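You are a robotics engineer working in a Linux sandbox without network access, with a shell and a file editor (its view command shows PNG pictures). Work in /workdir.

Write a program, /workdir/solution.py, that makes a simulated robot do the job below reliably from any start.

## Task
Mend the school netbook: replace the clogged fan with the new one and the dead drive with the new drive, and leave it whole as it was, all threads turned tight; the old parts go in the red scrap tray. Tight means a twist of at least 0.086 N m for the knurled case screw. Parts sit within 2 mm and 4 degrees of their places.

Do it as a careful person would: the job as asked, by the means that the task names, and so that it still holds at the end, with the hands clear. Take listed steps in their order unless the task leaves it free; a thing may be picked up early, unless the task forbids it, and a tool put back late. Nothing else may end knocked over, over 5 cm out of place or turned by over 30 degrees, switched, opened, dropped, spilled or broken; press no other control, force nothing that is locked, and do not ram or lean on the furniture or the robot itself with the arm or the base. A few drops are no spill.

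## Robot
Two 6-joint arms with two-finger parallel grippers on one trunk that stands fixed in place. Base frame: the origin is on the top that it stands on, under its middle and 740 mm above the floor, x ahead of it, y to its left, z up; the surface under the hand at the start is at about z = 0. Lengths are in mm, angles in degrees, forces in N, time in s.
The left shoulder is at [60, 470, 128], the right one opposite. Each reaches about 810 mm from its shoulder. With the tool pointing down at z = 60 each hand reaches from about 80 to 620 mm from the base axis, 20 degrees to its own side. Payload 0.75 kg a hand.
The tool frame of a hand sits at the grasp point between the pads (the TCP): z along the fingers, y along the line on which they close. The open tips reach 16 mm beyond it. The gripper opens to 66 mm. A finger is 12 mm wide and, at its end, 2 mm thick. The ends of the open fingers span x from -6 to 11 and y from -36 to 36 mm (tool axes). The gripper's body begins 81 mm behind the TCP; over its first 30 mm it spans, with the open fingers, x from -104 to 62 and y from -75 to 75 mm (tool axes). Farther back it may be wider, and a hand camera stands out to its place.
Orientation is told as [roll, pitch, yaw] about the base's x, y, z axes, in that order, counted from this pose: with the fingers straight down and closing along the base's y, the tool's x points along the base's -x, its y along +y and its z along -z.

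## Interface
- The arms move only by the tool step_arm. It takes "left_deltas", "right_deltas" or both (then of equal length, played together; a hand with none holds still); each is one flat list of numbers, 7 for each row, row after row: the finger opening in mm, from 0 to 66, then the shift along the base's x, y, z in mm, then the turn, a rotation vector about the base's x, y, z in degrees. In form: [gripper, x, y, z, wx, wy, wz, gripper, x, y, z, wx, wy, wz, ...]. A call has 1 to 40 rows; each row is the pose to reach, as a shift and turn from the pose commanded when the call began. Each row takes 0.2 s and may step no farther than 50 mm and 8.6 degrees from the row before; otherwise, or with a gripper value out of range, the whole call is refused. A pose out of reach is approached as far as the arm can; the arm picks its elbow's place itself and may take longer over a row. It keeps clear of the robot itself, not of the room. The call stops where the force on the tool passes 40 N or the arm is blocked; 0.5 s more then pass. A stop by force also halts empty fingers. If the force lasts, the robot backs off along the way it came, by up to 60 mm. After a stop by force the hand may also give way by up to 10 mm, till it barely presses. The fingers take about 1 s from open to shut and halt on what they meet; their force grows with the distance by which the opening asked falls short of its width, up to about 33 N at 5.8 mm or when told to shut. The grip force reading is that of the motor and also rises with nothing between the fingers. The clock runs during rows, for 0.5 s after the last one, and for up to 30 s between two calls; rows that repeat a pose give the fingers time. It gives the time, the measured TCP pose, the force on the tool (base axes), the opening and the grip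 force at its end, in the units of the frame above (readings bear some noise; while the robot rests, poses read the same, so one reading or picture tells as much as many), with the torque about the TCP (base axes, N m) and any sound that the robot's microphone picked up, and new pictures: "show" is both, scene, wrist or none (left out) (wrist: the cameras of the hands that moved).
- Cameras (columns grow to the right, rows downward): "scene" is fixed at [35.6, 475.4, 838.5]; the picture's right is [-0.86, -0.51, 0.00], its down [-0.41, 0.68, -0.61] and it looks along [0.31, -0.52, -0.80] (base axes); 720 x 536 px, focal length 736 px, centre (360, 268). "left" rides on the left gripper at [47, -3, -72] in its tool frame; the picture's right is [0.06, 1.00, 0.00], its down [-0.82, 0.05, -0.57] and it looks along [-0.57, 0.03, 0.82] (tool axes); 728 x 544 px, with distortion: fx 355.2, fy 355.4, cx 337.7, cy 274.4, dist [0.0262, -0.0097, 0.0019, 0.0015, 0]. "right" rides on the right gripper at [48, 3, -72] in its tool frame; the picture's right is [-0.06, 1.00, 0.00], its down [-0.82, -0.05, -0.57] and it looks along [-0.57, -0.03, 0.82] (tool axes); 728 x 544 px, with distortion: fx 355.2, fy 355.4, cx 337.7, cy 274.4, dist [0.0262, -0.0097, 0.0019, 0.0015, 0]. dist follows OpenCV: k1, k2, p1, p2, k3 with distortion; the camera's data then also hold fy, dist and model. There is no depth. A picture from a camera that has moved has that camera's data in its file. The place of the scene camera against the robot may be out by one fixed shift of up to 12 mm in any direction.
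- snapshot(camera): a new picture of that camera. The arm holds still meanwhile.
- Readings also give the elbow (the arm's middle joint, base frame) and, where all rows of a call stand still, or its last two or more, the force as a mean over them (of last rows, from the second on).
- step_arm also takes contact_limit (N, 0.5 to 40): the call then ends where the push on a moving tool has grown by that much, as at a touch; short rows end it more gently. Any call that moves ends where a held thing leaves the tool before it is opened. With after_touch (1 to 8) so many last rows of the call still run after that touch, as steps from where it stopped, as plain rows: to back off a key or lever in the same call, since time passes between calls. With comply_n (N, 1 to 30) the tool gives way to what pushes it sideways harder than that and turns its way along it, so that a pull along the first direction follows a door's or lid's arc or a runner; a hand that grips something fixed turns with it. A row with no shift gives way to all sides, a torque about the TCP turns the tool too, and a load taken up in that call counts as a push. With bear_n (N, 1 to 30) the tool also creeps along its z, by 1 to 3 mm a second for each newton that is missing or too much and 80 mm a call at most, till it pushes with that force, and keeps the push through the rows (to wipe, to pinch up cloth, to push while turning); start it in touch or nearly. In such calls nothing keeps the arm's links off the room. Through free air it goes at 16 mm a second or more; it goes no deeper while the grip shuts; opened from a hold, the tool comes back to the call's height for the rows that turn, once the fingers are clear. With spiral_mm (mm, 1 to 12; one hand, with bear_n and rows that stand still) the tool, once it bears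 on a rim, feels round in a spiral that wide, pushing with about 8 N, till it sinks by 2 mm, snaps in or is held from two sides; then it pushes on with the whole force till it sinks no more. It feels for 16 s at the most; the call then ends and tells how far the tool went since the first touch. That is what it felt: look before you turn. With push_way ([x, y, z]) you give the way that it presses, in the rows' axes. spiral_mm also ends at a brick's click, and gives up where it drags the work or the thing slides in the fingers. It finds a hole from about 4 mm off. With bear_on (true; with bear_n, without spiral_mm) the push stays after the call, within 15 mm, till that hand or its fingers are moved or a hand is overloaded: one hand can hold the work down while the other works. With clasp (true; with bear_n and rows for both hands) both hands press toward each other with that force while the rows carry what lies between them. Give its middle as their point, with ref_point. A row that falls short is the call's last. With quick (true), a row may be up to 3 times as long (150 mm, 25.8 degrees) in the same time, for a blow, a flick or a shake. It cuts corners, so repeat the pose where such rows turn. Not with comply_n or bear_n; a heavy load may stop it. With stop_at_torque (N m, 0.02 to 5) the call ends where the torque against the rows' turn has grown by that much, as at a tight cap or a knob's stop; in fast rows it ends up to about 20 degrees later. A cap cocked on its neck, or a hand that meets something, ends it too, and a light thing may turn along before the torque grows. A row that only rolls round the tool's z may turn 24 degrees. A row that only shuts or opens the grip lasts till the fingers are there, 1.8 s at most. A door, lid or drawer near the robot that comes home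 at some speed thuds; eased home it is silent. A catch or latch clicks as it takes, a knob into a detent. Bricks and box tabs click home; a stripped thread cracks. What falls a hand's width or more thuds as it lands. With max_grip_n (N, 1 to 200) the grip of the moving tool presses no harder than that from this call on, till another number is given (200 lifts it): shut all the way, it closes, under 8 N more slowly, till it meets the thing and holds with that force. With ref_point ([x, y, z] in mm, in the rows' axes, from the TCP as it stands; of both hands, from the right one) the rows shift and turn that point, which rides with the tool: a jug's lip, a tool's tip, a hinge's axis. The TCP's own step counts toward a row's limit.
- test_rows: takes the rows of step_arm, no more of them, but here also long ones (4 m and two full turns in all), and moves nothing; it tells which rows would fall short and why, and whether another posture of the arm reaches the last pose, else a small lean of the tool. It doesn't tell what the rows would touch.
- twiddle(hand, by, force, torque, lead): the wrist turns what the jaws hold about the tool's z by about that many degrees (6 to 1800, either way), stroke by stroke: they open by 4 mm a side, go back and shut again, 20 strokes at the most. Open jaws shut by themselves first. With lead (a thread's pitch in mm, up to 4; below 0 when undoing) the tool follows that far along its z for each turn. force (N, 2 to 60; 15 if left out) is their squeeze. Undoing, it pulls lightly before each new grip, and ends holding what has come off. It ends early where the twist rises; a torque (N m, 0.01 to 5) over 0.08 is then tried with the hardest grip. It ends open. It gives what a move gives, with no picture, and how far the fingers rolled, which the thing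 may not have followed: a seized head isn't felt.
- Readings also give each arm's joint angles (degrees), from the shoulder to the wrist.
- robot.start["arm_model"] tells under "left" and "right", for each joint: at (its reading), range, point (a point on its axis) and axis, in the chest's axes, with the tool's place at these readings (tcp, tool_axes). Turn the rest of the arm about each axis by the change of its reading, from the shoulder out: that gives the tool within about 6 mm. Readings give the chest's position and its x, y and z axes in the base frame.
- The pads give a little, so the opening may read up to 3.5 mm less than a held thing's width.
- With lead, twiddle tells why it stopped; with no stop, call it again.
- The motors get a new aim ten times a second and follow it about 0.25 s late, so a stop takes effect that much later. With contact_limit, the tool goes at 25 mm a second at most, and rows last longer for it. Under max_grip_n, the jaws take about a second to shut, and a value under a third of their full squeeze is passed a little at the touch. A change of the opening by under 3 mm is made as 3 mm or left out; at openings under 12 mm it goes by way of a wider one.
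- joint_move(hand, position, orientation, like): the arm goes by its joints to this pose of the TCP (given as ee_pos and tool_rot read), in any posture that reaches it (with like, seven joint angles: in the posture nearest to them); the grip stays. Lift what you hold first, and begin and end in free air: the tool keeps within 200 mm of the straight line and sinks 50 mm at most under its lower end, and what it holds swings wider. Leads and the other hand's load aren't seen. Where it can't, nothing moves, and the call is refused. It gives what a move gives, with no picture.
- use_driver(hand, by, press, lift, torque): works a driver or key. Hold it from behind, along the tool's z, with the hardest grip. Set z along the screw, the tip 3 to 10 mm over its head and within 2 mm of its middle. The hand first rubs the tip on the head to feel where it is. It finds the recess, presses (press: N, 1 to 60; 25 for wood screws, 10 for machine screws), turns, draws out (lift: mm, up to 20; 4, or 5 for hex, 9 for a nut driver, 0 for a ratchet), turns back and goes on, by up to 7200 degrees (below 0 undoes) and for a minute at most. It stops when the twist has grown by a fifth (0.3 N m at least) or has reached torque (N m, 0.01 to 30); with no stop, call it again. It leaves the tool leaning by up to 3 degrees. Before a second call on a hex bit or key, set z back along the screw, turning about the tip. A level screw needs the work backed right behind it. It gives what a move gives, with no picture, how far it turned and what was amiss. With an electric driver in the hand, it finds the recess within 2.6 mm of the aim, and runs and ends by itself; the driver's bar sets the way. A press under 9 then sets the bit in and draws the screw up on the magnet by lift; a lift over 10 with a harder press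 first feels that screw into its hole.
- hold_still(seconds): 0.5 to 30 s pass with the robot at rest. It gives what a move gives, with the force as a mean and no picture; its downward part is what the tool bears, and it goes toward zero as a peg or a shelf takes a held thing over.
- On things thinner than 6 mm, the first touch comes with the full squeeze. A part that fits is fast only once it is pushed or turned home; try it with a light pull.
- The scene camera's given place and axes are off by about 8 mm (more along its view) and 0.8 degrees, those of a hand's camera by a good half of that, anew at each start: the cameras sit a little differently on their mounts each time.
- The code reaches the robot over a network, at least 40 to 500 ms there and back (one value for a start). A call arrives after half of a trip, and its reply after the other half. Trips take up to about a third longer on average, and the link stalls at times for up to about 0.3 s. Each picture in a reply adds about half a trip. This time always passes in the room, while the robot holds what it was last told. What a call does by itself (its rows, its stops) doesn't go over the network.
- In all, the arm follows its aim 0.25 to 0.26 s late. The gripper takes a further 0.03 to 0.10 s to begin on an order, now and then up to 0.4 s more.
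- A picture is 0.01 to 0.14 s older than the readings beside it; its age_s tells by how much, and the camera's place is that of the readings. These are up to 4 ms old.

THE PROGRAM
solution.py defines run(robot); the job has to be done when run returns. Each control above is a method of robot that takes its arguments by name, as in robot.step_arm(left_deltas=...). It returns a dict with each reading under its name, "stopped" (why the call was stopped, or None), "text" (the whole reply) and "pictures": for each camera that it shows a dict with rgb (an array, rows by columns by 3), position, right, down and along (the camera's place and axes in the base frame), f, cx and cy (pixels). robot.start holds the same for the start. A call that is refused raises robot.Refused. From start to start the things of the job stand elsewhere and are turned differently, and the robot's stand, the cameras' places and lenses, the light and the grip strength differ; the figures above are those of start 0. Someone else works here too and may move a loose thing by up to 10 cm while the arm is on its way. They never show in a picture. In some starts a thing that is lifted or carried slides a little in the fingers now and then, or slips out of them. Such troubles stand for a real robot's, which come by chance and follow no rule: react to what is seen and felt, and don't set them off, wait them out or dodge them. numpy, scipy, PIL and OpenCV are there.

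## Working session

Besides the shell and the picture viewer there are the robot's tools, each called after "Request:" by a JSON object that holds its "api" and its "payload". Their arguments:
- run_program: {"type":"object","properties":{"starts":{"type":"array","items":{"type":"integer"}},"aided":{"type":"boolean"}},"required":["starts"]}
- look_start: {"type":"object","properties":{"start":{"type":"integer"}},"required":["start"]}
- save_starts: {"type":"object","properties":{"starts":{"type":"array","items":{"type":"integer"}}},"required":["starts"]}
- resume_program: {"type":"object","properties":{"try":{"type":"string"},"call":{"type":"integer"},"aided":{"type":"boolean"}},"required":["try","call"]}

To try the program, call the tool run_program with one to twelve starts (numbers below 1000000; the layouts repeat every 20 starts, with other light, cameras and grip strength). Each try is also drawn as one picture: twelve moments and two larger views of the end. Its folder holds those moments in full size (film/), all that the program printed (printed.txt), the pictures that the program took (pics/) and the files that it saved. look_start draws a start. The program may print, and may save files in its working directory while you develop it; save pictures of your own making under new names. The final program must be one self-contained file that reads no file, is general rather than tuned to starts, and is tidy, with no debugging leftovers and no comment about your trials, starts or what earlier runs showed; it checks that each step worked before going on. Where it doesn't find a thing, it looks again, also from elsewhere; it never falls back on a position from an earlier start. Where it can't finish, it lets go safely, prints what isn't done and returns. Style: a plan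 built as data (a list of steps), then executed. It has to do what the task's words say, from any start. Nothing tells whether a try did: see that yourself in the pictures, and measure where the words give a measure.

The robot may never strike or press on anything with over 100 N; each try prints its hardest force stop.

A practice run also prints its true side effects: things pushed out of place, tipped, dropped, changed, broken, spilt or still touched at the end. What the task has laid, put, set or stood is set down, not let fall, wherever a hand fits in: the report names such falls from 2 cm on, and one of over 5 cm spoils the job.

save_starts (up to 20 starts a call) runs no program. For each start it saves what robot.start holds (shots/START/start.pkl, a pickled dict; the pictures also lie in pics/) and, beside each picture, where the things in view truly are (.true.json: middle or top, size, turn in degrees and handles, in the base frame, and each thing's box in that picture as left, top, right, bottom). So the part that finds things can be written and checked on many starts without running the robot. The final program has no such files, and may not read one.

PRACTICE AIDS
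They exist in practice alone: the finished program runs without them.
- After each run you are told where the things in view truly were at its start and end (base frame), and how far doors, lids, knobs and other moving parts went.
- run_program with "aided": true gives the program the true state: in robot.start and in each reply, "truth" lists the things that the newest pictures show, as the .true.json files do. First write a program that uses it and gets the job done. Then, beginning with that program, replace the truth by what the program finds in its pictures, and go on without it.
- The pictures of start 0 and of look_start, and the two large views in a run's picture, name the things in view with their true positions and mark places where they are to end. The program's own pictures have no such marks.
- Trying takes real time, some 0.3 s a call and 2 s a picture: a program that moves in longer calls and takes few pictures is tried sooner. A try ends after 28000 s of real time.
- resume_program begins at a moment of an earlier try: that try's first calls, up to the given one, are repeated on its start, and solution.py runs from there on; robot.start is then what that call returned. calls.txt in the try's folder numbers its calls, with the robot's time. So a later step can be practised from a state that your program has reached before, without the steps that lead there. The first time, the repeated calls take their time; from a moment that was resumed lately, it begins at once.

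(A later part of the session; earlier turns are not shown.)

```bash
cd /workdir && cat src/50_things.py src/60_bench.py
```

```text
# ---------------------------------------------------------------- the things of the job
# The bench frame has its origin on the table under the netbook's cleats, x away from the robot.
# A part's own frame lies in the middle of its underside. Bodies are boxes: x0, x1, y0, y1, z0, z1.

BOARD_TOP, FITTINGS_TOP = 12.0, 22.0
BOARD = np.vstack([box(-154.3, 144, -379, 379, BOARD_TOP, BLUE, 0.6, 12),
                   box(-146.9, 136.8, -371.9, 371.9, BOARD_TOP, STRIPE, 0.1, 10, 10),
                   line((-108.9, 42, 21.9), (-108.9, -42, 21.9), LIGHT, 0.3, 5),
                   *[ring(-89.9, y, 22.15, radius, kind, 0.1, 16)
                     for y in (190.1, 245.1) for radius, kind in ((8.55, LIGHT), (3.97, DARK))]])
BOARD_BODIES = [(-154, 144, -379, 379, 0, 11.5), (-108.5, 108.5, -50, 50, 0, 21.5), (-30, 30, -142, 142, 0, 21.5),
                (-98.4, -81.4, 181.6, 198.6, 0, 21.5), (-98.4, -81.4, 236.6, 253.6, 0, 21.5)]
NETBOOK = np.vstack([box(-99, 99, -131.8, 131.8, 47.6, LIGHT, 1.0, 10, 15),
                     box(46.05, 90, -95, 95, 49.6, DARK, 0.2, 4, 2),
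                     box(79, 88, -60, 80, 31.7, DARK, 0.2, 5, sides="n"),
                     box(-87.9, 40.95, -117.9, 117.9, 47.85, GROOVE, 0.25, 4, 3),
                     box(-75, 25, -88, 88, 47, DARK, 0.1, 3.5, 2),
                     *[ring(-68, y, 47, 2, DARK, 0.1, 10) for y in (-103, 103)]])
NETBOOK_BODIES = [(-97, 97, -130, 130, 12, 31), (-97, -76, -130, 130, 12, 46), (26, 45, -130, 130, 12, 46),
                  (91, 97, -130, 130, 12, 47), (-97, 97, 96, 130, 12, 46), (-97, 97, -130, -96, 12, 46)]
COVER = np.vstack([*[line((-39, y, 2.9), (-20, y, 2.9), GROOVE, 0.2, 6) for y in range(24, 73, 4)],
                   *[line((-41.5, y + 1, 2.9), (-41.5, y - 1, 2.9), DARK, 0.5) for y in range(24, 73, 4)],
                   *[line((-17, y - 1, 2.9), (-17, y + 1, 2.9), DARK, 0.1) for y in range(24, 73, 4)],
                   box(-41, -17.5, 23.3, 72.7, 2.9, DARK, 0.4, 2, 1, "rl"),
                   box(-7.6, 7.6, -54.6, 54.6, 13.7, ANY, 0.4, 4, 4.5)])
COVER_SEAM = box(-64.5, 64.75, -118.05, 118.05, 3, GROOVE, 0.2, 4, 3)
COVER_EDGE = box(-64, 64, -117.5, 117.5, 3, ANY, 0.2, 6, 3)
COVER_ENDS = box(-64, 64, -117.5, 117.5, 3, ANY, 0.2, 3, 3, "rl")
BATTERY = np.vstack([box(-20, 20, -85, 85, 30.5, DARK, 0.1, step, 1, sides) for step, sides in ((5, "nf"), (1.5, "rl"))])
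BATTERY_EDGE = box(-26.6, 26.6, -93.9, 93.9, 29.5, LIGHT, 0.6, 12, 6)
SCREW = np.vstack([ring(0, 0, 18.3, 7.35, LIGHT, 0.15), ring(0, 0, 17.3, 8.85, KNURL, 0.25),
                   ring(0, 0, 8.5, 8.75, KNURL, 0.25)])
SCREW_SIDES = np.vstack([line((0, 8.8, 8.5), (0, 8.8, 17.3), KNURL, 0.25, 1.7),
                         line((0, -8.8, 17.3), (0, -8.8, 8.5), KNURL, 0.25, 1.7),
                         line((0, 1.9, 0), (0, 1.9, 7.5), ANY, 0.25, 1.8), line((0, -1.9, 7.5), (0, -1.9, 0), ANY, 0.25, 1.8)])
HEAD = np.array([0, 0, 13.0])
FACE = np.array([ring(0, 0, 0, radius, ANY)[:, :3] for radius in (1.2, 5.5)])
SCREW_BODIES = [(-a, a, -b, b, 8.6, 17.2) for a, b in ((8.3, 2.2), (7.4, 4.3), (6.1, 6.1), (4.3, 7.4), (2.2, 8.3))]
FAN = np.vstack([ring(0, -5, 9.85, 15.8, DARK, 0.1, 28), ring(0, -5, 9.85, 7, LIGHT, 0.3, 14)])
FAN_EDGE = box(-25.05, 25.05, -26, 18, 9.85, LIGHT, 0.12, 3, 4, "nrf")
FAN_FINS = np.vstack([line((22, 18.1, 9.85), (-22, 18.1, 9.85), LIGHT, 0.2),
                      line((-22, 18.1, 9.85), (22, 18.1, 9.85), RED, 0.5)])
DRIVE = box(-17, 17, -41.5, -37.4, 6.9, RED, 0.3)
DRIVE_EDGE = box(-26.7, 26.7, -35.6, 35.6, 7.9, LIGHT, 0.25, 3.5, 3)
DEAD_LABEL = np.vstack([box(10, 23, -30, 30, 7.9, DARK, 0.1, 3.5),
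                        box(-23, 10, -30, 30, 7.9, LIGHT, 0.1, 3.5, 1, "nrl")])
NEW_LABEL = box(10.3, 23.1, -30.2, 29.8, 8, BLUE, 0.2, 3)
TRAY = box(-55.4, 55.4, -80.5, 80.5, 21, RED, 1.5, 6, 10)
TRAY_BODIES = [(-54, -52, -78, 78, 0, 19), (52, 54, -78, 78, 0, 19), (-53, 53, -79, -77, 0, 19), (-53, 53, 77, 79, 0, 19)]
GRIPPER_BODIES = [(-30, 25, -48, 48, -81, -15), (30, 72, -25, 25, -81, -60), (-104, 62, -75, 75, -200, -81)]


def gripper_bodies(width):
    near, _, far = finger_edges(width, 1)
    levels = (TIP, 10, 5, -3, -15)
    return [(far(back)[0], near(back)[0], -near(back)[1], near(back)[1], back, front)
            for front, back in zip(levels, levels[1:])] + GRIPPER_BODIES


Site = namedtuple("Site", "base place depth play push pull")
Site.__doc__ = """A place for a part, in the frame of a base thing: how deep the part sinks into it and how far off
it may lie there (mm), and how hard it is pushed in and pulled out at the most (N)."""
SITES = {
    "battery bay": Site("netbook", flat(62.5, 0, 32), 18, 1.8, 12, 35),
    "cover recess": Site("netbook", flat(-23.5, 0, 47), 3, 1.8, 8, 8),
    "fan pocket": Site("netbook", flat(-25, 50, 36), 6, 1.8, 7, 10),
    "drive pocket": Site("netbook", flat(-25, -34.85, 36), 6, 1.8, 7, 10),
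    "left hole": Site("netbook", flat(-68, 103, 46.8), 3.2, 2, 4, 10),
    "right hole": Site("netbook", flat(-68, -103, 46.8), 3.2, 2, 4, 10),
    "near holder": Site("board", flat(-89.9, 190.1, 14.8), 7.3, 2.5, 4, 8),
    "far holder": Site("board", flat(-89.9, 245.1, 14.8), 7.3, 2.5, 4, 8),
    "fan pedestal": Site("board", flat(65, -200, 20), 0, 10, 3, 10),
    "drive pedestal": Site("board", flat(65, -301.7, 20), 0, 10, 3, 10),
    "tray's left half": Site("tray", flat(0, 42, 4), 0, 10, 3, 10),
    "tray's right half": Site("tray", flat(0, -30, 4), 0, 10, 3, 10),
    "board's free corner": Site("board", flat(-68, -265, BOARD_TOP), 0, 10, 3, 10),
    "middle of the table": Site("table", flat(-205, 535, 0), 0, 10, 3, 10),
    "table": Site("table", flat(-228, 300, 0, 20), 0, 10, 3, 15),
}
THREAD, PITCH = 4.8, 0.8


class Thing:
    """Something on the bench: how it looks, what it hides, and where it is thought to be.

    Its place is given in the frame of its holder, which is a hand, another thing or, if None, the bench.
    It looks the same when turned by its period. Its outline has extra lines when it is loose, seated or held.
    """
    sure, least = 0.75, 0.6  # for a find in a new place, these shares of its outline in view, and of all of it, have to show

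    def __init__(self, name, outline, bodies, place, period=360, loose=None, seated=None, held=None):
        self.name, self.bodies, self.place, self.holder, self.period = name, bodies, place, None, period
        self.astray, self.doubt, self.leads = False, RESTING, []
        self.looks = [outline if extra is None else np.vstack([outline, extra]) for extra in (loose, seated, held)]

    @property
    def at(self):
        return self.place if self.holder is None else self.holder.at @ self.place

    @property
    def middle(self):
        return moved(self.at, np.reshape(self.bodies, (-1, 3, 2)).mean((0, 2)))

    @property
    def size(self):
        return np.ptp(cloud(self.bodies, np.inf), axis=0)

    @property
    def lies(self):
        """The ways to lie: level and turned any way, or turned a little and with one side propped up."""
        slopes = [np.eye(3)[axis] * np.degrees(np.arcsin(np.clip(rise / self.size[1 - axis], -0.8, 0.8)))
                  for axis in (0, 1) for rise in (-42, -20, 20, 42)]
        ways = [(yaw, (0, 0, 0)) for yaw in range(-self.period // 2, self.period // 2, 5)]
        ways += itertools.product(range(-30, 31, 6), slopes)
        return [turn((0, 0, heading(self.at) + yaw)) @ turn(slope) for yaw, slope in ways]

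    @property
    def fallen(self):
        """Covariance of the pose about one of the lies."""
        return spread(2 + self.size / 45, (*(400 / self.size[1::-1]), 3), pose((0, 0, self.size[2])))

    @property
    def outline(self):
        loose, seated, held = self.looks
        return loose if self.holder is None else seated if self.holder.name == "netbook" else held

    def seen_from(self, eye):
        """The outline for an eye at this point of the thing's own frame."""
        return self.outline

    def matches(self, view, fit):
        """Whether a fit of the thing's outline shows the thing."""
        return fit.share > 0.6 and len(fit.agreeing) >= min(24, 0.5 * len(self.outline))

    @staticmethod
    def alike(a, b):
        """Whether two sightings tell of the same pose."""
        off = difference(a, b)
        return np.linalg.norm(off[:3]) < 8 and np.linalg.norm(off[3:]) < 8

    def put(self, at, holder):
        self.place = at if holder is None else inv(holder.at) @ at
        self.holder = holder


class Part(Thing):
    """A thing that the hands move. It is gripped across its x at some height, with some room for the open fingers."""

    def __init__(self, name, outline, bodies, site, width, room, grip_height, **looks):
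        super().__init__(name, outline, bodies, SITES[site].place, **looks)
        self.site, self.width, self.grip_height = SITES[site], width, grip_height
        self.opening = min(OPEN, width + room)

    @property
    def top(self):
        return moved(self.at, self.outline[:, :3])[:, 2].max()


class Screw(Part):
    """A knurled screw, with the holder in which it waits. Its outline changes with the side that it shows."""
    sure, least = 0.78, 0.43
    fallen = spread(1.2, (7, 7, 0.1), pose(HEAD))

    def __init__(self, name, site, stand):
        super().__init__(name, SCREW, SCREW_BODIES, site, 17, 13, 10.8)
        self.stand = SITES[stand]
        self.place = shifted(self.place, z=-THREAD)

    def matches(self, view, fit):
        """An empty holder has much the same outline, but a dark bore in the middle of its face."""
        eye = inv(fit.at)[:3, 3] - HEAD
        face = FACE + HEAD + (0, 0, 5 * np.sign(eye[2]))
        inner, outer = np.median(view.sample(view.project(moved(fit.at, face))).mean(-1), axis=1)
        plain = inner > 0.78 * outer or abs(eye[2]) < 0.45 * np.linalg.norm(eye)
        return plain and fit.share > 0.5 and len(fit.agreeing) > 15

    @staticmethod
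    def alike(a, b):
        return np.linalg.norm(moved(a, HEAD) - moved(b, HEAD)) < 6 and a[:3, 2] @ b[:3, 2] > 0.94

    def seen_from(self, eye):
        x, y, z = eye - HEAD
        aside = np.hypot(x, y)
        cap, top, bottom = SCREW.reshape(3, -1, 8).copy()
        near = top[:, :2] @ (x, y) > 8.8 ** 2
        cap[near, 2] -= 0.8 * aside / np.hypot(aside, z)
        if z < 0:
            rims = np.vstack([top[near], bottom[~near]]) * (1, 1, 1, -1, -1, -1, 1, 1)
        else:
            far = top[~near] if z > 0.6 * aside else top[:0]
            cap[~near, 6] = LIGHT if z > 0.6 * aside else ANY
            rims = np.vstack([cap, far, bottom[near]])
        sides = SCREW_SIDES[(SCREW_SIDES[:, 2] > 8.5) | ((8.5 - SCREW_SIDES[:, 2]) * aside > 8.8 * z)]
        return np.vstack([rims, placed(flat(0, 0, 0, np.degrees(np.arctan2(y, x))), sides[:len(sides) * (aside > 0.4 * abs(z))])])


def tipped(middle, yaw, angle):
    """The pose of a screw whose head's middle is here, turned by yaw and then tipped about its x."""
    return pose(middle, turn((0, 0, yaw)) @ turn((angle, 0, 0))) @ pose(-HEAD)


LIES = {0: 13.0, 42: 9.2, 90: 8.8, 180: 5.3}  # how far a fallen screw is tipped, and how high its head's middle then lies


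def looks(edge):
    """A part's edge is lighter than its pocket or its pedestal, but not than all that it may come to lie on."""
    loose = edge.copy()
    loose[:, 6] = ANY
    return dict(loose=loose, seated=edge, held=edge)


def things():
    fan = dict(bodies=[(-25, 25, -26, 25, 0, 6)], width=50, room=8, grip_height=1.8, **looks(FAN_EDGE))
    drive = dict(bodies=[(-26, 26, -35, 35, 0, 6.5)], width=54, room=8, grip_height=1.8, **looks(DRIVE_EDGE))
    found = {thing.name: thing for thing in [
        Thing("table", np.zeros((0, 8)), [], np.eye(4)),
        Thing("board", BOARD, BOARD_BODIES, np.eye(4)),
        Thing("netbook", NETBOOK, NETBOOK_BODIES, np.eye(4)),
        Thing("tray", TRAY, TRAY_BODIES, flat(45, 260, BOARD_TOP), period=180),
        Part("cover", COVER, [(-65.5, 65.5, -119, 119, -0.5, 2.6), (-7, 7, -54, 54, 0, 13)], "cover recess",
             16, 20, 4.8, loose=COVER_EDGE, seated=COVER_SEAM, held=COVER_ENDS),
        Part("battery", BATTERY, [(-28, 29, -96, 96, 17, 28.5), (-15, 26, -93, 93, 0, 18)], "battery bay",
             54, 12, 20, period=180, loose=BATTERY_EDGE, held=BATTERY_EDGE),
        Screw("left screw", "left hole", "far holder"),
        Screw("right screw", "right hole", "near holder"),
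        Part("clogged fan", FAN, site="fan pocket", **fan),
        Part("dead drive", np.vstack([DRIVE, DEAD_LABEL]), site="drive pocket", **drive),
        Part("new fan", np.vstack([FAN, FAN_FINS]), site="fan pedestal", **fan),
        Part("new drive", np.vstack([DRIVE, NEW_LABEL]), site="drive pedestal", **drive)]}
    for part in found.values():
        if isinstance(part, Part):
            part.holder = found[part.site.base]
    return found


# ---------------------------------------------------------------- looking

class Bench:
    """The two hands, the things, and the pictures that tie them together."""

    def __init__(self, robot):
        self.robot = robot
        self.hands = {name: Hand(robot, name) for name in ("left", "right")}
        self.things = things()
        self.netbook = self.things["netbook"]
        self.scene_camera = None
        self.working = None

    def where(self, site):
        return self.things[site.base].at @ site.place

    def showing(self, group, view, frame):
        """The samples of these things, in the given frame, that nothing hides from the view's camera."""
        eye = view.camera[:3, 3]
        outline = np.vstack([placed(thing.at, thing.seen_from(moved(inv(thing.at), eye))) for thing in group])
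        bodies = [(thing.at, body) for thing in self.things.values() for body in thing.bodies]
        bodies += [(hand.at, body) for hand in self.hands.values() if hand is not view.hand
                   for body in gripper_bodies(hand.width)]
        hidden = np.any([behind(eye, outline[:, :3], *body) for body in bodies], axis=0)
        return placed(inv(frame), outline[~hidden])

    def with_riders(self, thing):
        return [other for other in self.things.values() if thing in (other, other.holder)]

    def fit_landmarks(self, view, cov):
        """Lays the board and the netbook on a view whose camera has this covariance in the bench frame."""
        netbook = self.showing(self.with_riders(self.netbook), view, np.eye(4))
        netbook[:, 7] += 0.15
        outline = np.vstack([self.showing([self.things["board"]], view, np.eye(4)), netbook])
        return Fit(view, outline, inv(view.camera), cov)

    def find_board(self):
        """Finds the board in a scene picture and tells the arms roughly where it is."""
        view, fits = self.scene(), []
        lies = [turn((0, 0, yaw)) for yaw in range(-45, 46, 3)]
        for guess in candidates(view, view.told, BOARD[BOARD[:, 6] == BLUE], (330, 0, 0), 220, lies, 4, 3.0):
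            view.camera = inv(guess) @ view.told
            fits.append(self.fit_landmarks(view, spread((8, 8, 10), (0.8, 0.8, 1.5))))
        fit = max(fits, key=lambda each: len(each.agreeing))
        if fit.share < 0.35:
            return False
        self.scene_camera = inv(fit.at)
        bench = view.told @ fit.at
        for hand in self.hands.values():
            hand.arm.base = inv(flat(*bench[:2, 3], 0, heading(bench)))
        return True

    def scene(self):
        view = View(self.robot.snapshot(camera="scene")["pictures"]["scene"])
        view.hand, view.camera = None, self.scene_camera
        return view

    def view(self, hand):
        """A picture by this hand, from which the hand learns where it truly is."""
        view = View(self.robot.snapshot(camera=hand.name)["pictures"][hand.name])
        view.hidden = finger_mask(view, inv(hand.mount), hand.width)
        view.hand, view.camera = hand, hand.at @ hand.mount
        fit = self.fit_landmarks(view, carried(2 * hand.arm.doubt(hand.angles) + spread(0.3, 0.1), hand.at))
        view.fixed = fit.share > 0.55 and len(fit.agreeing) > 20
        if view.fixed:
            seen = inv(fit.at) @ inv(hand.mount)
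            hand.arm.learn(hand.angles, seen, adjoint(seen).T @ fit.information @ adjoint(seen))
            view.camera = hand.at @ hand.mount
        return view

    def fit(self, view, thing, cov):
        """Lays a thing, with what rides on it, on a view; cov is that of its pose in its own frame."""
        return Fit(view, self.showing(self.with_riders(thing), view, thing.at), inv(view.camera) @ thing.at, cov)

    def sight(self, view, thing, cov):
        """Corrects a thing's place from a view. Tells whether it was seen."""
        fit = self.fit(view, thing, cov)
        seen = thing.matches(view, fit)
        if seen:
            thing.put(view.camera @ fit.at, thing.holder)
        return seen

    def ground(self, points, without, margin=0.0):
        """The height of what lies under these points, or within a margin of them, but for one thing."""
        heights = np.zeros(len(points))
        for thing in self.things.values():
            for body in thing.bodies * (thing is not without):
                corners = moved(thing.at, cloud([body], np.inf))
                low, high = corners.min(0), corners.max(0)
                over = np.all((points[:, :2] > low[:2] - margin) & (points[:, :2] < high[:2] + margin), axis=1)
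                heights[over] = np.maximum(heights[over], high[2])
        return heights

    def screw_guesses(self, view, screw, centre, radius):
        """The screws' sites round a centre, and for each way to lie the poses there that meet the most edges."""
        grey = cv2.GaussianBlur(paled(view.smooth), (0, 0), 2.0)
        slope = np.dstack(np.gradient(grey)[::-1]) / (grey[..., None] + 25)
        slope /= np.linalg.norm(slope, axis=2, keepdims=True) + 0.02
        to_camera = inv(view.camera)

        def best(spots, lie):
            at = to_camera @ pose(spots.mean(0)) @ lie
            outline = screw.seen_from(inv(at)[:3, 3])
            pixels = view.project(moved(to_camera, spots[:, None] + moved(lie, outline[:, :3])))
            response = (view.sample(pixels, slope) * across(view, outline, at)[1]).sum(-1) * view.clear(pixels)
            kinds = outline[:, 6]
            score = np.select([kinds == KNURL, kinds == LIGHT], [-response, response], np.abs(response) - 0.2).mean(1)
            return -score.max(), pose(spots[score.argmax()]) @ lie

        tiles = []
        for offset in itertools.product(range(-radius, radius + 15, 30), repeat=2):
            spots = centre[:2] + offset + list(itertools.product(range(-14, 15, 2), repeat=2))
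            spots = np.c_[spots, self.ground(spots, screw)]
            local = moved(to_camera, spots)
            tiles.append(spots[view.clear(view.project(local)) & (local[:, 2] > 40)])
        sites = [self.where(site) for name, site in SITES.items() if name.endswith(("hole", "holder"))]
        guesses = [at for at in sites if np.abs(at[:2, 3] - centre[:2]).max() < radius + 15]
        for angle, height in LIES.items():
            lies = [tipped((0, 0, height), yaw, angle) for yaw in range(0, 360, 20 if angle % 180 else 360)]
            found = [each for spots in tiles if len(spots)
                     for each in sorted((best(spots, lie) for lie in lies), key=itemgetter(0))[:2]]
            guesses += [at for _, at in sorted(found, key=itemgetter(0))[:7]]
        return guesses

    def likely_fits(self, view, thing, centre, radius):
        """Fits of a thing's outline round a centre: from many guesses, and once more from the best of them."""
        def fit(at):
            outline = thing.seen_from(moved(inv(at), view.camera[:3, 3]))
            return Fit(view, outline, inv(view.camera) @ at, self.along_sight(view, at, depth) + thing.fallen)

        if isinstance(thing, Screw):
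            depth, guesses = 2, self.screw_guesses(view, thing, centre, radius)
        else:
            depth, guesses = 9, [at for level in (0, 15, 30, 45) for at in
                                 candidates(view, view.camera, thing.outline, (*centre[:2], level), radius, thing.lies)]
        fits = sorted(map(fit, guesses), key=Fit.merit, reverse=True)
        if not isinstance(thing, Screw):
            fits += [fit(view.camera @ each.at) for each in fits[:5]]
        return sorted(fits, key=Fit.merit, reverse=True)

    def recognise(self, view, thing, centre, radius):
        """Looks for a thing anywhere round a centre, however it is turned. Tells whether it was found."""
        eye = view.camera[:3, 3]
        twins = [other for other in self.things.values() if other.bodies is thing.bodies and other is not thing]
        for fit in self.likely_fits(view, thing, centre, radius):
            at = view.camera @ fit.at
            sight = moved(at @ inv(thing.at), thing.middle) - eye
            taken = any(np.linalg.norm(np.cross(sight, twin.middle - eye)) < 12 * np.linalg.norm(sight) for twin in twins)
            taken |= sum(thing.alike(at, lead) for lead in thing.leads) > 1
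            enough = fit.share > thing.sure and len(fit.agreeing) > thing.least * fit.samples
            if enough and thing.matches(view, fit) and not taken and -6 < at[2, 3] < 75:
                note("LAST", fit)
                thing.put(at, None)
                return True
        return False

    @staticmethod
    def along_sight(view, at, deviation):
        """Covariance of a pose whose distance from the camera is in doubt."""
        way = np.r_[moved(inv(at), view.camera[:3, 3]), 0, 0, 0]
        return np.outer(way, way) * deviation ** 2 / (way @ way)

    def look(self, hand):
        """A view by this hand, with the netbook's place in its cleats brought up to date."""
        view = self.view(hand)
        fit = self.fit(view, self.netbook, NUDGED)
        if fit.share > 0.6 and len(fit.agreeing) > 60 and hand.load is not self.things["cover"]:
            self.netbook.place = view.camera @ fit.at
        return view


NUDGED = spread((0.6, 0.6, 0.001), (0.001, 0.001, 0.25))
RESTING = spread((2.5, 2.5, 0.6), (0.4, 0.4, 2.5))
GRIPPED = spread((0.3, 1.0, 0.6), (0.5, 0.3, 0.25))
RISEN = spread((0.5, 0.5, 3.0), 0.5)
STILL = spread(0.1, 0.1)
SLID = spread((0.3, 1.2, 3.0), (4.0, 0.4, 0.25))
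FALLEN = spread(2.5, (4, 4, 3))
LET_GO = spread((2, 2, 1.5), 1.5)
```

```bash
cd /workdir && sed -n 1,330p src/70_handling.py
```

```text
# ---------------------------------------------------------------- handling

HIGH, CLEAR = 87.0, 13.0
REST = {"left": (-40, 290, 150), "right": (-40, -290, 150)}


def tool_pose(tips, yaw, lean=0.0, point=FINGERTIPS):
    """The pose with the fingertips here, turned by yaw, and leaning about the line on which they close."""
    return pose(tips, turn((0, 0, yaw)) @ DOWN @ turn((0, lean, 0))) @ pose(-np.array(point))


def comfortable(hand, goal):
    """Whether the arm takes this pose with a well bent elbow and clear of its joints' ends, and can rise from it."""
    angles = hand.arm.posture(goal)
    return (angles is not None and angles[2] > max(54 - (180 - tilt(goal)) / 1.7, 42)
            and np.all((angles > hand.arm.limits[:, 0] + 9) & (angles < hand.arm.limits[:, 1] - 9))
            and hand.arm.posture(shifted(goal, z=60)) is not None)


def intrusion(bench, goal, part):
    """How deep the hand, open round a part, would reach into other things at this pose."""
    points = moved(goal, cloud(gripper_bodies(part.opening), 10))
    return (bench.ground(points, part, 1.5) - points[:, 2]).max()


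def grip_for(bench, hand, part, *places):
    """The tool's pose in the part's frame that suits all of these places: as central and upright as there is room for."""
    def cost(choice):
        yaw, lean, offset = choice
        cramped = max(0, *(intrusion(bench, place @ grip(*choice), part) for place in places))
        return 4 * cramped + 4 * (yaw < 0) + abs(lean - 1) / 10 + np.abs(offset) @ (0.4, 0.15, 0.8)

    def grip(yaw, lean, offset):
        return tool_pose(np.add(offset, (0, 0, part.grip_height)), yaw * hand.side, np.sign(yaw) * lean)

    offsets = [(0, 0, 0)]
    if part.doubt is FALLEN:
        aside, along = (part.opening - part.width) / 2 - 1.5, part.size[1] / 7
        offsets = itertools.product((0, -aside, aside), (0, -along, along), (0, 1 + part.size[2] / 10))
    for choice in sorted(itertools.product((90, -90), range(-33, 34, 3), offsets), key=cost):
        if all(comfortable(hand, place @ grip(*choice)) for place in places):
            if cost(choice) < 36:
                note("grip", hand, part, choice, round(cost(choice), 1))
                return grip(*choice)
            break
    part.astray = True
    raise Trouble(f"the {hand.name} hand doesn't get at the {part.name}")


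def headroom(bench, hand, at):
    """How far the hand has to rise from this pose to pass over what lies there. A load is kept low."""
    if not hand.load:
        return HIGH - moved(at, FINGERTIPS)[2]
    load = moved(hand.load.place, [(0, 0, 0), *cloud(hand.load.bodies, 22)])
    points = moved(at, np.vstack([cloud(gripper_bodies(hand.width), 22), load]))
    return (np.maximum(bench.ground(points, hand.load, 12), FITTINGS_TOP) - points[:, 2]).max() + CLEAR


def pass_over(bench, hand, goal):
    """Up, across and down, with the fingertips and their load clear of all that lies on the bench."""
    pace, stations = 15 if hand.load else 30, []
    if np.linalg.norm(hand.miss(goal)[[0, 1, 5]]) > 8:
        stations = np.array([hand.at, *hand.path(hand.at, hand.angles, goal, 0.68 * pace)])
        heights = stations[:, 2, 3] + [max(0, headroom(bench, hand, at)) for at in stations]
        apart = np.linalg.norm(stations[:, None, :2, 3] - stations[None, :, :2, 3], axis=2)
        stations[:, 2, 3] = (heights - apart).max(1)
    if hand.move(*stations, goal, pace=pace, rest=2):
        raise Trouble(f"the {hand.name} hand met something on its way")


def travel(bench, hand, goal):
    """Takes a hand to a pose over the work, once the other hand has made way."""
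    if bench.working not in (None, hand):
        retire(bench, bench.working)
    bench.working = hand
    pass_over(bench, hand, goal)


def retire(bench, hand):
    pass_over(bench, hand, tool_pose(REST[hand.name], 0))
    if bench.working is hand:
        bench.working = None


def stand_clear(bench):
    for hand in bench.hands.values():
        retire(bench, hand)


def views_round(bench, centre, size=0.0):
    """Views down on a thing of some size from up to three sides, by the nearer free hand as far as it reaches."""
    hands = sorted(bench.hands.values(), key=lambda hand: np.linalg.norm(hand.arm.shoulder - centre))
    heights, stations = np.linspace(max(centre[2] + 55 + 0.55 * size, 130), 130, 3), []
    for hand, yaw in itertools.product(hands, (0, 90, -60)):
        goals = (tool_pose((*centre[:2], z), yaw * hand.side, lean if yaw > 0 else -lean)
                 for z in heights for lean in (0, 10, 20))
        stations += itertools.islice(((hand, goal) for goal in goals if not hand.load and comfortable(hand, goal)), 1)
    for hand, goal in stations[:3]:
        if hand.grip < OPEN:
            hand.fingers(OPEN)
        travel(bench, hand, goal)
        yield bench.view(hand)


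def searches(bench, last, size):
    """Views, each with a centre and a radius to search: close by, in the scene picture, then all over the table."""
    for view in views_round(bench, last, size):
        yield view, last, 115
    stand_clear(bench)
    yield bench.scene(), last, 150
    grid = np.array(list(itertools.product(range(-350, 100, 100), (-220, 0, 220), [0.0])))
    for centre in sorted(grid, key=lambda each: np.linalg.norm(each - last)):
        for view in itertools.islice(views_round(bench, centre, size), 1):
            yield view, centre, 115


def confirmed(bench, thing):
    """Whether two views from different sides agree on where a thing lies."""
    centre, sightings = thing.middle, []
    for view in views_round(bench, centre, thing.size.max()):
        if bench.recognise(view, thing, centre, 15):
            note("  sighted", view.hand, thing)
            if any(thing.alike(thing.at, other) for other in sightings):
                return True
            sightings.append(thing.at)
    return False


def find(bench, thing):
    """Searches for a thing that isn't where it should be. Its leads are the finds that have not led to a grip."""
    lost_at, thing.astray = thing.at, True
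    for view, centre, radius in searches(bench, thing.middle, thing.size.max()):
        if bench.recognise(view, thing, centre, radius):
            note("found", view.hand, thing)
            if confirmed(bench, thing):
                thing.astray, thing.doubt = False, FALLEN
                thing.leads.append(thing.at)
                return
            thing.put(lost_at, None)
    thing.leads.clear()
    raise Trouble(f"the {thing.name} isn't found")


def spot(bench, hand, part):
    if not bench.sight(bench.look(hand), part, part.doubt):
        part.astray = True
        raise Trouble(f"the {part.name} isn't where it was")


def grasp(bench, hand, part, grip):
    """Brings the open fingers down round a part, to this pose in its frame, and shuts them."""
    def over(height):
        closing = (part.at @ grip)[:3, 1]
        return shifted(part.at @ grip, *((0, 0, 1) - closing[2] * closing) * height)

    above = part.top - moved(part.at @ grip, FINGERTIPS)[2]
    hand.fingers(part.opening)
    travel(bench, hand, over(above + 32))
    spot(bench, hand, part)
    hand.move(over(above + 8), pace=6)
    spot(bench, hand, part)
    hand.settle(over(above + 1.5), aside=1, height=2)
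    hand.move(over(2.5), pace=4)
    spot(bench, hand, part)
    hand.settle(part.at @ grip, height=0.9)
    miss = hand.miss(part.at @ grip)
    if np.abs(miss).max() > 2.5:
        raise Trouble(f"the fingers don't get round the {part.name}")
    hand.fingers(0)
    if abs(hand.width - part.width + 0.5) > 2.5:
        hand.fingers(part.opening)
        part.astray = True
        raise Trouble(f"the {part.name} isn't between the fingers")
    askew = to_twist(grip @ inv(hand.at) @ part.at)
    part.place = inv(grip) @ from_twist(askew * (0, 1, 1, 1, 0, 0))
    part.holder, part.leads, hand.load = hand, [], part
    note("gripped", hand, part, miss, askew)


def lift_out(bench, hand, part):
    """Draws the gripped part straight up, out of its site."""
    begin = hand.at
    goal = shifted(begin, z=max(part.site.depth + 3, 9))
    hand.drag(goal, 1, part.site.pull)
    note("lifted", hand, part, hand.miss(goal))
    if hand.miss(goal)[2] > 3:
        hand.drag(begin, -1, part.site.push)
        let_go(bench, hand, part, part.site)
        raise Trouble(f"the {part.name} doesn't come out")
    inspect(bench, hand, part, GRIPPED)


def inspect(bench, hand, part, cov=STILL):
    """Sees how the part lies in the fingers: as it did, within this spread, or has it slid or swung?"""
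    view, before = bench.look(hand), part.place

    def swung(angle, cov):
        part.place = pose(FINGERTIPS, turn((0, angle, 0))) @ inv(pose(FINGERTIPS)) @ before
        return bench.fit(view, part, carried(cov, flat(0, 0, part.grip_height)))

    kept, slid = swung(0, cov), swung(0, SLID)
    fit = slid if len(slid.agreeing) > 1.15 * len(kept.agreeing) + 2 else kept
    if fit.share < 0.6:
        fits = [swung(angle, SLID) for angle in range(-80, 81, 10)]
        fit = max([fit, *(each for each in fits if each.share > 0.75)], key=lambda each: len(each.agreeing))
    part.place = hand.mount @ fit.at if fit.share > 0.55 else before
    note("in hand", hand, part, len(kept.agreeing), len(slid.agreeing), len(fit.agreeing), fit.shown, to_twist(inv(before) @ part.place))
    return view


def locate(bench, part):
    """Finds a part if it has gone astray. A screw that has fallen over is stood up again."""
    for _ in range(4):
        if part.astray:
            find(bench, part)
        if not isinstance(part, Screw) or tilt(part.at) < 15:
            return
        turn_over(bench, part)
    raise Trouble(f"the {part.name} doesn't stand up")


def fetch(bench, hand, part, site):
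    """Takes a part up, with a grip that also suits the site that it is meant for."""
    if hand.load is part:
        return
    locate(bench, part)
    if isinstance(part, Screw):
        part.put(flat(*part.at[:3, 3]), part.holder)
        part.doubt = RESTING
    grasp(bench, hand, part, grip_for(bench, hand, part, part.at, bench.where(site)))
    if isinstance(part, Screw):
        hand.move(part.at @ flat(0, 0, 0, 15) @ inv(part.place))
    lift_out(bench, hand, part)


def bring(bench, hand, part, site):
    """Carries the part to just over a site."""
    travel(bench, hand, shifted(bench.where(site), z=site.depth + 14) @ inv(part.place))
    inspect(bench, hand, part)


def sink(hand, part, place, site):
    """Lowers the part straight on to a place. Tells by how much it stays above it."""
    goal, origin, snug = place @ inv(part.place), part.place[:3, 3], site.depth > 0
    hand.move(shifted(goal, z=site.depth + 5), pace=5)
    hand.settle(shifted(goal, z=site.depth + 3), origin, *((0.5, 1.2, 0.7, 0.5) if snug else (2, 2, 1, 2)))
    hand.drag(shifted(goal, z=-1.5), -1, site.push, 2.5, origin, not isinstance(part, Screw))
    note("down", hand, part, hand.miss(goal, origin))
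    return -hand.miss(goal, origin)[2]


def release(hand):
    """Opens the fingers and rises from the load, whose place is in doubt until it is seen."""
    part, hand.load = hand.load, None
    hand.relax()
    part.put(part.at, None)
    part.astray = True
    hand.fingers(part.opening)
    hand.move(shifted(hand.at, z=28), pace=5)


def set_down(bench, hand):
    """Lowers the hand's load until it rests on something, and lets it go."""
    if hand.load:
        hand.drag(shifted(hand.at, z=-hand.load.at[2, 3] - 3), -1, 4)
        release(hand)


def see_placed(bench, hand, part, site):
    """Sees that a part lies at a site as it should."""
    part.site, part.astray = site, True
    part.put(bench.where(site), bench.netbook if site.base == "netbook" else None)
    seen = bench.sight(bench.look(hand), part, LET_GO)
    off = to_twist(inv(bench.where(site)) @ part.at)
    note("let go", hand, part, seen, off)
    if not seen or np.hypot(*off[:2]) > site.play or off[2] > 2.5 or np.linalg.norm(off[3:5]) > 3:
        raise Trouble(f"the {part.name} doesn't lie as it should")
    part.astray, part.doubt = False, RESTING


def let_go(bench, hand, part, site):
    release(hand)
    see_placed(bench, hand, part, site)


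def transfer(bench, hand, part, site):
    """Takes a part to a site."""
    fetch(bench, hand, part, site)
    bring(bench, hand, part, site)
    if sink(hand, part, bench.where(site), site) > (1.8 if site.depth else 5):
        hand.relax()
        raise Trouble(f"the {part.name} doesn't go down")
    let_go(bench, hand, part, site)


def touch(bench, hand, point):
    """Sets the shut fingers on a point of the netbook."""
    place = tool_pose(point, 90 * hand.side, 24)
    hand.fingers(0)
    travel(bench, hand, shifted(place, y=20 * hand.side, z=45))
    bench.look(hand)
    hand.move(shifted(place, z=8), pace=8)
    hand.settle(shifted(place, z=5), aside=1.5, height=2, lean=2, twist=3)
    hand.drag(shifted(place, z=-2), -1, 3)
    note("touch", hand, None, hand.miss(place))
    if np.abs(hand.miss(place)[:3]).max() > 6:
        raise Trouble(f"the {hand.name} hand doesn't get down on the netbook")


def leave(hand):
    hand.relax()
    hand.move(shifted(hand.at, z=15), shifted(hand.at, y=20 * hand.side, z=45), pace=12)


def tip_back(bench, hand, battery):
    """Pushes a battery that has rolled on to its flange back on its foot."""
    way = np.sign(battery.at[2, 0])
    ridge = moved(battery.at, (27 * way, 0, 30))
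    level = flat(*ridge - (0, 0, battery.grip_height + 8), heading(battery.at))
    battery.doubt = RESTING
    grip = grip_for(bench, hand, battery, level @ flat(-28 * way, 0), level @ flat(28 * way, 0))
    hand.fingers(0)
    travel(bench, hand, level @ flat(-28 * way, 0, 20) @ grip)
    battery.astray = True
    hand.move(level @ flat(-28 * way, 0) @ grip, level @ flat(28 * way, 0) @ grip, level @ flat(20 * way, 0, 30) @ grip, pace=5)


def fetch_battery(bench, hand, helper, battery, site):
```

```bash
cd /workdir && sed -n 331,700p src/70_handling.py; cat src/80_plan.py
```

```text
    """Takes the battery up. While it is pulled out of its catch, the helper holds the netbook down by the cover."""
    locate(bench, battery)
    if not hand.load and abs(battery.at[2, 0]) > 0.62:
        tip_back(bench, hand, battery)
        locate(bench, battery)
    if not hand.load and np.linalg.norm((battery.at - bench.where(SITES["battery bay"]))[:3, 3]) < 10:
        try:
            touch(bench, helper, moved(bench.netbook.at, (22, 85 * helper.side, 50)))
            if helper.exert(np.array([0, 0, -18])):
                raise Trouble("the netbook isn't held down")
            bench.working = None
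            fetch(bench, hand, battery, site)
        finally:
            leave(helper)
            retire(bench, helper)
    fetch(bench, hand, battery, site)


def pull_battery(bench, hand, helper, battery, site):
    fetch_battery(bench, hand, helper, battery, site)
    transfer(bench, hand, battery, site)


def press_home(bench, hand, battery):
    """Presses on the battery's middle and, until its catch has been heard to take, harder and near each end."""
    bench.sight(bench.look(hand), battery, LET_GO)
    for y in (0, 55, -55):
        try:
            touch(bench, hand, moved(battery.at, (3, y, 30.5)))
            for force in (15, 19, 24):
                if hand.exert(np.array([0, 0, -force])) or hand.snapped:
                    break
        finally:
            leave(hand)
        if hand.snapped:
            return
    raise Trouble("the battery doesn't snap in")


def fit_battery(bench, hand, helper, battery, site):
    """Lowers the battery into its bay and presses it home."""
    fetch_battery(bench, hand, helper, battery, site)
    bring(bench, hand, battery, site)
    hand.snapped = False
    if sink(hand, battery, bench.where(site), site) > 8:
        hand.relax()
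        raise Trouble("the battery doesn't go into its bay")
    release(hand)
    battery.put(battery.at, bench.netbook)
    press_home(bench, hand, battery)
    hand.fingers(OPEN)
    see_placed(bench, hand, battery, site)


def find_tray(bench, hand, tray):
    if tray.astray or not bench.sight(bench.look(hand), tray, RESTING):
        find(bench, tray)
        tray.put(flat(*tray.at[:2, 3], max(tray.at[2, 3], 0), heading(tray.at)), None)


def scrap(bench, hand, part, tray, site):
    """Lays an old part in the tray. If the tray is gone meanwhile, the part is put back for the search."""
    if not hand.load:
        retire(bench, hand)
        find_tray(bench, hand, tray)
    fetch(bench, hand, part, site)
    travel(bench, hand, tray.at @ flat(0, -55, 35) @ inv(part.place))
    if not bench.sight(inspect(bench, hand, part), tray, RESTING):
        transfer(bench, hand, part, part.site)
        raise Trouble("the tray has been moved")
    note("tray", hand, tray)
    transfer(bench, hand, part, site)


# ---------------------------------------------------------------- the screws

SWING = 160.0
STROKE = 2 * SWING / 360 * PITCH
SNUG, TIGHT = 0.07, 0.095
STEEPEST = 34.0
ON_AXIS = (0, 0, TIP)


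def start_screw(bench, hand, screw, site):
    """Stands a screw in its hole. A touch on the cover beside the hole tells how deep it goes in."""
    fetch(bench, hand, screw, site)
    bring(bench, hand, screw, site)
    beside = Site(site.base, shifted(site.place, 8, 0, site.depth), 0, 10, 3, 0)
    above = sink(hand, screw, bench.where(beside), beside)
    screw.put(shifted(screw.at, z=-above), hand)
    for _ in range(3):
        hand.move(shifted(hand.at, z=6), pace=3)
        inspect(bench, hand, screw)
        if sink(hand, screw, bench.where(site), site) < 1.4:
            inspect(bench, hand, screw)
            if tilt(screw.at) < 10:
                return let_go(bench, hand, screw, site)
    hand.relax()
    raise Trouble(f"the {screw.name} misses its hole")


def has_room(bench, hand, goal, screw):
    return intrusion(bench, goal, screw) < -0.5 and comfortable(hand, goal)


def fallen_grips(bench, screw):
    """The grips across the head of a fallen screw, those that lean most toward its cap first."""
    x, y, _ = screw.at[:3, 2]
    angle = min([*LIES, tilt(screw.at)], key=lambda each: abs(each - tilt(screw.at)) + 12 * (each not in LIES))
    for lean, side, hand in itertools.product((STEEPEST, 25, 15, 0, -20), (90, -90), bench.hands.values()):
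        for yaw in range(0, 360, 30) if angle > 150 else [np.degrees(np.arctan2(x, -y))]:
            lying = tipped(screw.middle, yaw, angle)
            slant = max(angle - lean, angle / 2)
            grip = pose(HEAD, turn((-slant, 0, 0))) @ tool_pose((0, 0, -0.7 if angle > 150 else -2.5), side)
            if not hand.load and has_room(bench, hand, lying @ grip, screw):
                yield hand, lying, grip, slant


def in_holder(screw, slant):
    """The sites in its holder for a screw gripped at this slant; from them it drops upright."""
    angle = max(slant - STEEPEST, 0)
    stance = pose((0, 0, 2.5 + angle / 10), turn((angle, 0, 0))) @ pose((0, 0, -2.5))
    return [screw.stand._replace(place=screw.stand.place @ flat(0, 0, 0, yaw) @ stance)
            for yaw in (90, 120, 60, 150, 180, 0, 330) if angle < 25]


def on_table(screw, slant):
    """The sites on the table for a screw gripped at this slant; at them it lies with its cap toward the left arm."""
    site, angle = SITES["middle of the table"], max(slant - STEEPEST, min(tilt(screw.at), 90))
    height = 8.8 * np.sin(np.radians(angle)) + 4.5 * abs(np.cos(np.radians(angle)))
    return [site._replace(place=site.place @ tipped((0, 0, height), yaw, angle))
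            for yaw in (180, 150, 210, 120) if angle < 115]


def righting(bench, screw):
    """The best way to a fallen screw's holder or, where no wrist can turn it that far, to a handier place."""
    grips = list(fallen_grips(bench, screw))
    for sites, (hand, lying, grip, slant) in itertools.product((in_holder, on_table), grips):
        for site in sites(screw, slant):
            if has_room(bench, hand, bench.where(site) @ grip, screw):
                return hand, lying, grip, site
    screw.astray = True
    raise Trouble(f"no hand gets at the fallen {screw.name}")


def turn_over(bench, screw):
    hand, lying, grip, site = righting(bench, screw)
    note("turn over", hand, screw, round(tilt(lying)), to_twist(grip), to_twist(site.place))
    screw.put(lying, None)
    screw.doubt = spread((2, 2, 0.7), (0.5, 0.5, 4), pose(HEAD, lying[:3, :3].T))
    grasp(bench, hand, screw, grip)
    try:
        hand.move(shifted(hand.at, z=12), pace=4)
        inspect(bench, hand, screw, GRIPPED)
        bring(bench, hand, screw, site)
        if sink(hand, screw, bench.where(site), site) < 3:
            release(hand)
    finally:
        set_down(bench, hand)


def over_screw(hand, screw, wrist):
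    """The upright pose on a screw's head with the wrist at this angle."""
    goal = tool_pose(moved(screw.at, (0, 0, screw.grip_height)), 0, 0, ON_AXIS)
    return goal @ flat(0, 0, 0, wrist - hand.arm.spin * hand.arm.posture(goal)[5])


def centre_on(bench, hand, screw, wrist, aside=0.9):
    """Brings the open fingers round a screw's head."""
    if abs(hand.wrist - wrist) > 6:
        hand.roll(wrist - hand.wrist)
    bench.look(hand)
    goal = over_screw(hand, screw, wrist)
    miss = hand.miss(goal, ON_AXIS)
    if np.hypot(*miss[:2]) > aside or abs(miss[2]) > 1.3 or np.hypot(*miss[3:5]) > 1:
        hand.settle(goal, ON_AXIS, height=1, lean=0.8, twist=5)
        hand.relax()
    note("on screw", hand, screw, miss)
    if np.abs(hand.miss(goal, ON_AXIS)[:3]).max() > 2.5:
        raise Trouble(f"the fingers don't get round the {screw.name}")


def spot_screw(bench, hand, screw, cov):
    """Where a screw shows in its hole."""
    view = bench.look(hand)
    fit = bench.fit(view, screw, cov)
    screw.astray = not screw.matches(view, fit)
    if screw.astray:
        raise Trouble(f"the {screw.name} isn't seen")
    return view.camera @ fit.at


def in_its_hole(bench, screw):
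    """Whether a screw stands in its hole. If it was missed there, it is searched for."""
    if screw.astray:
        place = screw.place
        locate(bench, screw)
        if np.linalg.norm((screw.at - bench.where(screw.site))[:2, 3]) < 4:
            screw.place, screw.holder = place, bench.netbook
    return screw.holder is bench.netbook


def reach_screw(bench, hand, screw, wrist):
    hand.fingers(screw.opening)
    travel(bench, hand, shifted(over_screw(hand, screw, wrist), z=40))
    for height in (16, 3):
        spot_screw(bench, hand, screw, RESTING)
        hand.move(shifted(over_screw(hand, screw, wrist), z=height), pace=6)


def set_rise(screw, rise):
    """Notes how far the screw stands out of its thread."""
    screw.place = shifted(screw.site.place, z=np.clip(rise, 0, THREAD) - THREAD)


def rise_of(screw):
    return screw.place[2, 3] - screw.site.place[2, 3] + THREAD


def seen_rise(bench, hand, screw):
    """Draws the fingers off a screw and sees how far it stands out of its thread."""
    hand.move(shifted(hand.at, z=22), pace=6)
    rise = rise_of(screw) + (spot_screw(bench, hand, screw, RISEN) - screw.at)[2, 3]
    note("rise", hand, screw, round(rise, 1))
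    return rise


def back_off(hand, screw):
    hand.move(shifted(hand.at, z=22), pace=6)
    raise Trouble(f"a stroke on the {screw.name} went amiss")


def loosen(bench, hand, screw):
    """An anticlockwise stroke. The hand bears down lightly, so that a screw that comes free stays in its hole."""
    centre_on(bench, hand, screw, SWING)
    hand.fingers(0)
    begin = hand.at
    stopped = hand.roll(-2 * SWING, 1.5)
    if not stopped:
        set_rise(screw, rise_of(screw) + STROKE)
        goal = shifted(begin @ flat(0, 0, 0, hand.wrist - SWING), z=STROKE)
        note("loose", hand, screw, hand.miss(goal, ON_AXIS))
        hand.drag(goal, -1, 3, 2, ON_AXIS, False)
    hand.relax()
    hand.fingers(screw.opening)
    if stopped:
        back_off(hand, screw)


def undo(bench, hand, screw):
    """Turns a screw out of its thread, and a turn more."""
    if not in_its_hole(bench, screw):
        return
    reach_screw(bench, hand, screw, SWING)
    for _ in np.arange(rise_of(screw), THREAD + 0.7, STROKE):
        loosen(bench, hand, screw)
    rise = seen_rise(bench, hand, screw)
    if rise < THREAD / 2:
        set_rise(screw, rise)
        raise Trouble(f"the {screw.name} is still in its thread")


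def twist(bench, hand, screw, by, pace, **options):
    """A clockwise stroke with a fresh grip. Tells whether the torque stopped it."""
    centre_on(bench, hand, screw, -SWING)
    stopped = hand.roll(by, min(by / 360 * PITCH, rise_of(screw)), pace, screw.opening, **options)
    set_rise(screw, rise_of(screw) - (hand.wrist + SWING if stopped else by) / 360 * PITCH)
    note("stroke", hand, screw, options, round(hand.wrist + SWING), bool(stopped))
    if stopped:
        hand.fingers(screw.opening)
        if "torque" not in stopped:
            back_off(hand, screw)
    return bool(stopped)


def tighten(bench, hand, screw):
    """Runs a screw home and proves that it takes the torque asked.

    A stop may turn it back a little, so a last slow twist without one follows, as far as the pads hold.
    """
    if not in_its_hole(bench, screw):
        start_screw(bench, bench.hands["left"], screw, screw.site)
    set_rise(screw, rise_of(screw))
    reach_screw(bench, hand, screw, -SWING)
    for _ in range(16):
        by, pace = (2 * SWING, 22) if rise_of(screw) > 0.9 else (SWING, 11)
        if twist(bench, hand, screw, by, pace, stop_at_torque=SNUG) and rise_of(screw) < 0.9:
            break
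    set_rise(screw, 0)
    if not any(twist(bench, hand, screw, 30, 11, stop_at_torque=TIGHT) for _ in range(3)):
        raise Trouble(f"the {screw.name} isn't tight")
    twist(bench, hand, screw, 26, 2.5)
    rise = seen_rise(bench, hand, screw)
    if rise > 2:
        set_rise(screw, rise)
        raise Trouble(f"the {screw.name} isn't down")


# ---------------------------------------------------------------- the job

def survey(bench):
    """Finds the board, and lets each hand learn from a few pictures where it truly is."""
    if not bench.find_board():
        raise Trouble("the board isn't seen")
    for hand in bench.hands.values():
        fixes = [bench.view(hand).fixed]
        travel(bench, hand, tool_pose((-60, 130 * hand.side, 140), 40 * hand.side, 10))
        fixes.append(bench.look(hand).fixed)
        retire(bench, hand)
        fixes.append(bench.look(hand).fixed)
        if sum(fixes) < 2:
            raise Trouble(f"the {hand.name} hand doesn't see the board")
    bench.things["table"].place = flat(0, bench.hands["right"].arm.shoulder[1])


def check(bench, *parts):
    """Sees that these parts still lie at their sites."""
    for part in parts:
        place = bench.where(part.site)
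        seen = any(bench.sight(view, part, LET_GO) for view in views_round(bench, place[:3, 3]))
        note("check", None, part, seen, to_twist(inv(place) @ part.at))
        if not seen or np.linalg.norm((part.at - place)[:2, 3]) > part.site.play + 1:
            raise Trouble(f"the {part.name} isn't at its place")


def put_back(bench, hand):
    """Returns what a hand holds to where it lay before, or else sets it down."""
    try:
        if hand.load:
            transfer(bench, hand, hand.load, hand.load.site)
    finally:
        set_down(bench, hand)


PLAN = [
    ("find the work", survey),
    ("take the battery out", pull_battery, "right", "left", "battery", "table"),
    ("undo the right screw", undo, "right", "right screw"),
    ("undo the left screw", undo, "left", "left screw"),
    ("stand the left screw in a holder", transfer, "left", "left screw", "far holder"),
    ("stand the right screw in a holder", transfer, "left", "right screw", "near holder"),
    ("lay the cover aside", transfer, "right", "cover", "board's free corner"),
    ("scrap the clogged fan", scrap, "left", "clogged fan", "tray", "tray's left half"),
    ("fit the new fan", transfer, "right", "new fan", "fan pocket"),
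    ("scrap the dead drive", scrap, "left", "dead drive", "tray", "tray's right half"),
    ("fit the new drive", transfer, "right", "new drive", "drive pocket"),
    ("put the cover on", transfer, "right", "cover", "cover recess"),
    ("start the right screw", start_screw, "left", "right screw", "right hole"),
    ("start the left screw", start_screw, "left", "left screw", "left hole"),
    ("tighten the left screw", tighten, "left", "left screw"),
    ("tighten the right screw", tighten, "right", "right screw"),
    ("put the battery in", fit_battery, "right", "left", "battery", "battery bay"),
    ("check the work", check, "battery", "cover", "dead drive", "clogged fan"),
    ("take the hands away", stand_clear),
]
GIVE_UP = [
    ("empty the left hand", put_back, "left"),
    ("empty the right hand", put_back, "right"),
    ("take the hands away", stand_clear),
]
ATTEMPTS = 8


def perform(bench, text, action, *names):
    """One step, tried again where it goes wrong, every second time with a new grip. Tells whether it is done."""
    known = {**bench.hands, **bench.things, **SITES}
    for attempt in range(ATTEMPTS):
        try:
            for hand in bench.hands.values() if attempt in (2, 4, 6) else ():
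                put_back(bench, hand)
            action(bench, *(known[name] for name in names))
            return True
        except Exception as trouble:
            print(f"{text}: {trouble}")
    return False


def run(robot):
    bench = Bench(robot)
    for number, step in enumerate(PLAN):
        if not perform(bench, *step):
            for other in GIVE_UP:
                perform(bench, *other)
            print("Not done:", "; ".join(text for text, *_ in PLAN[number:]))
            return
    print("The netbook is mended.")
```

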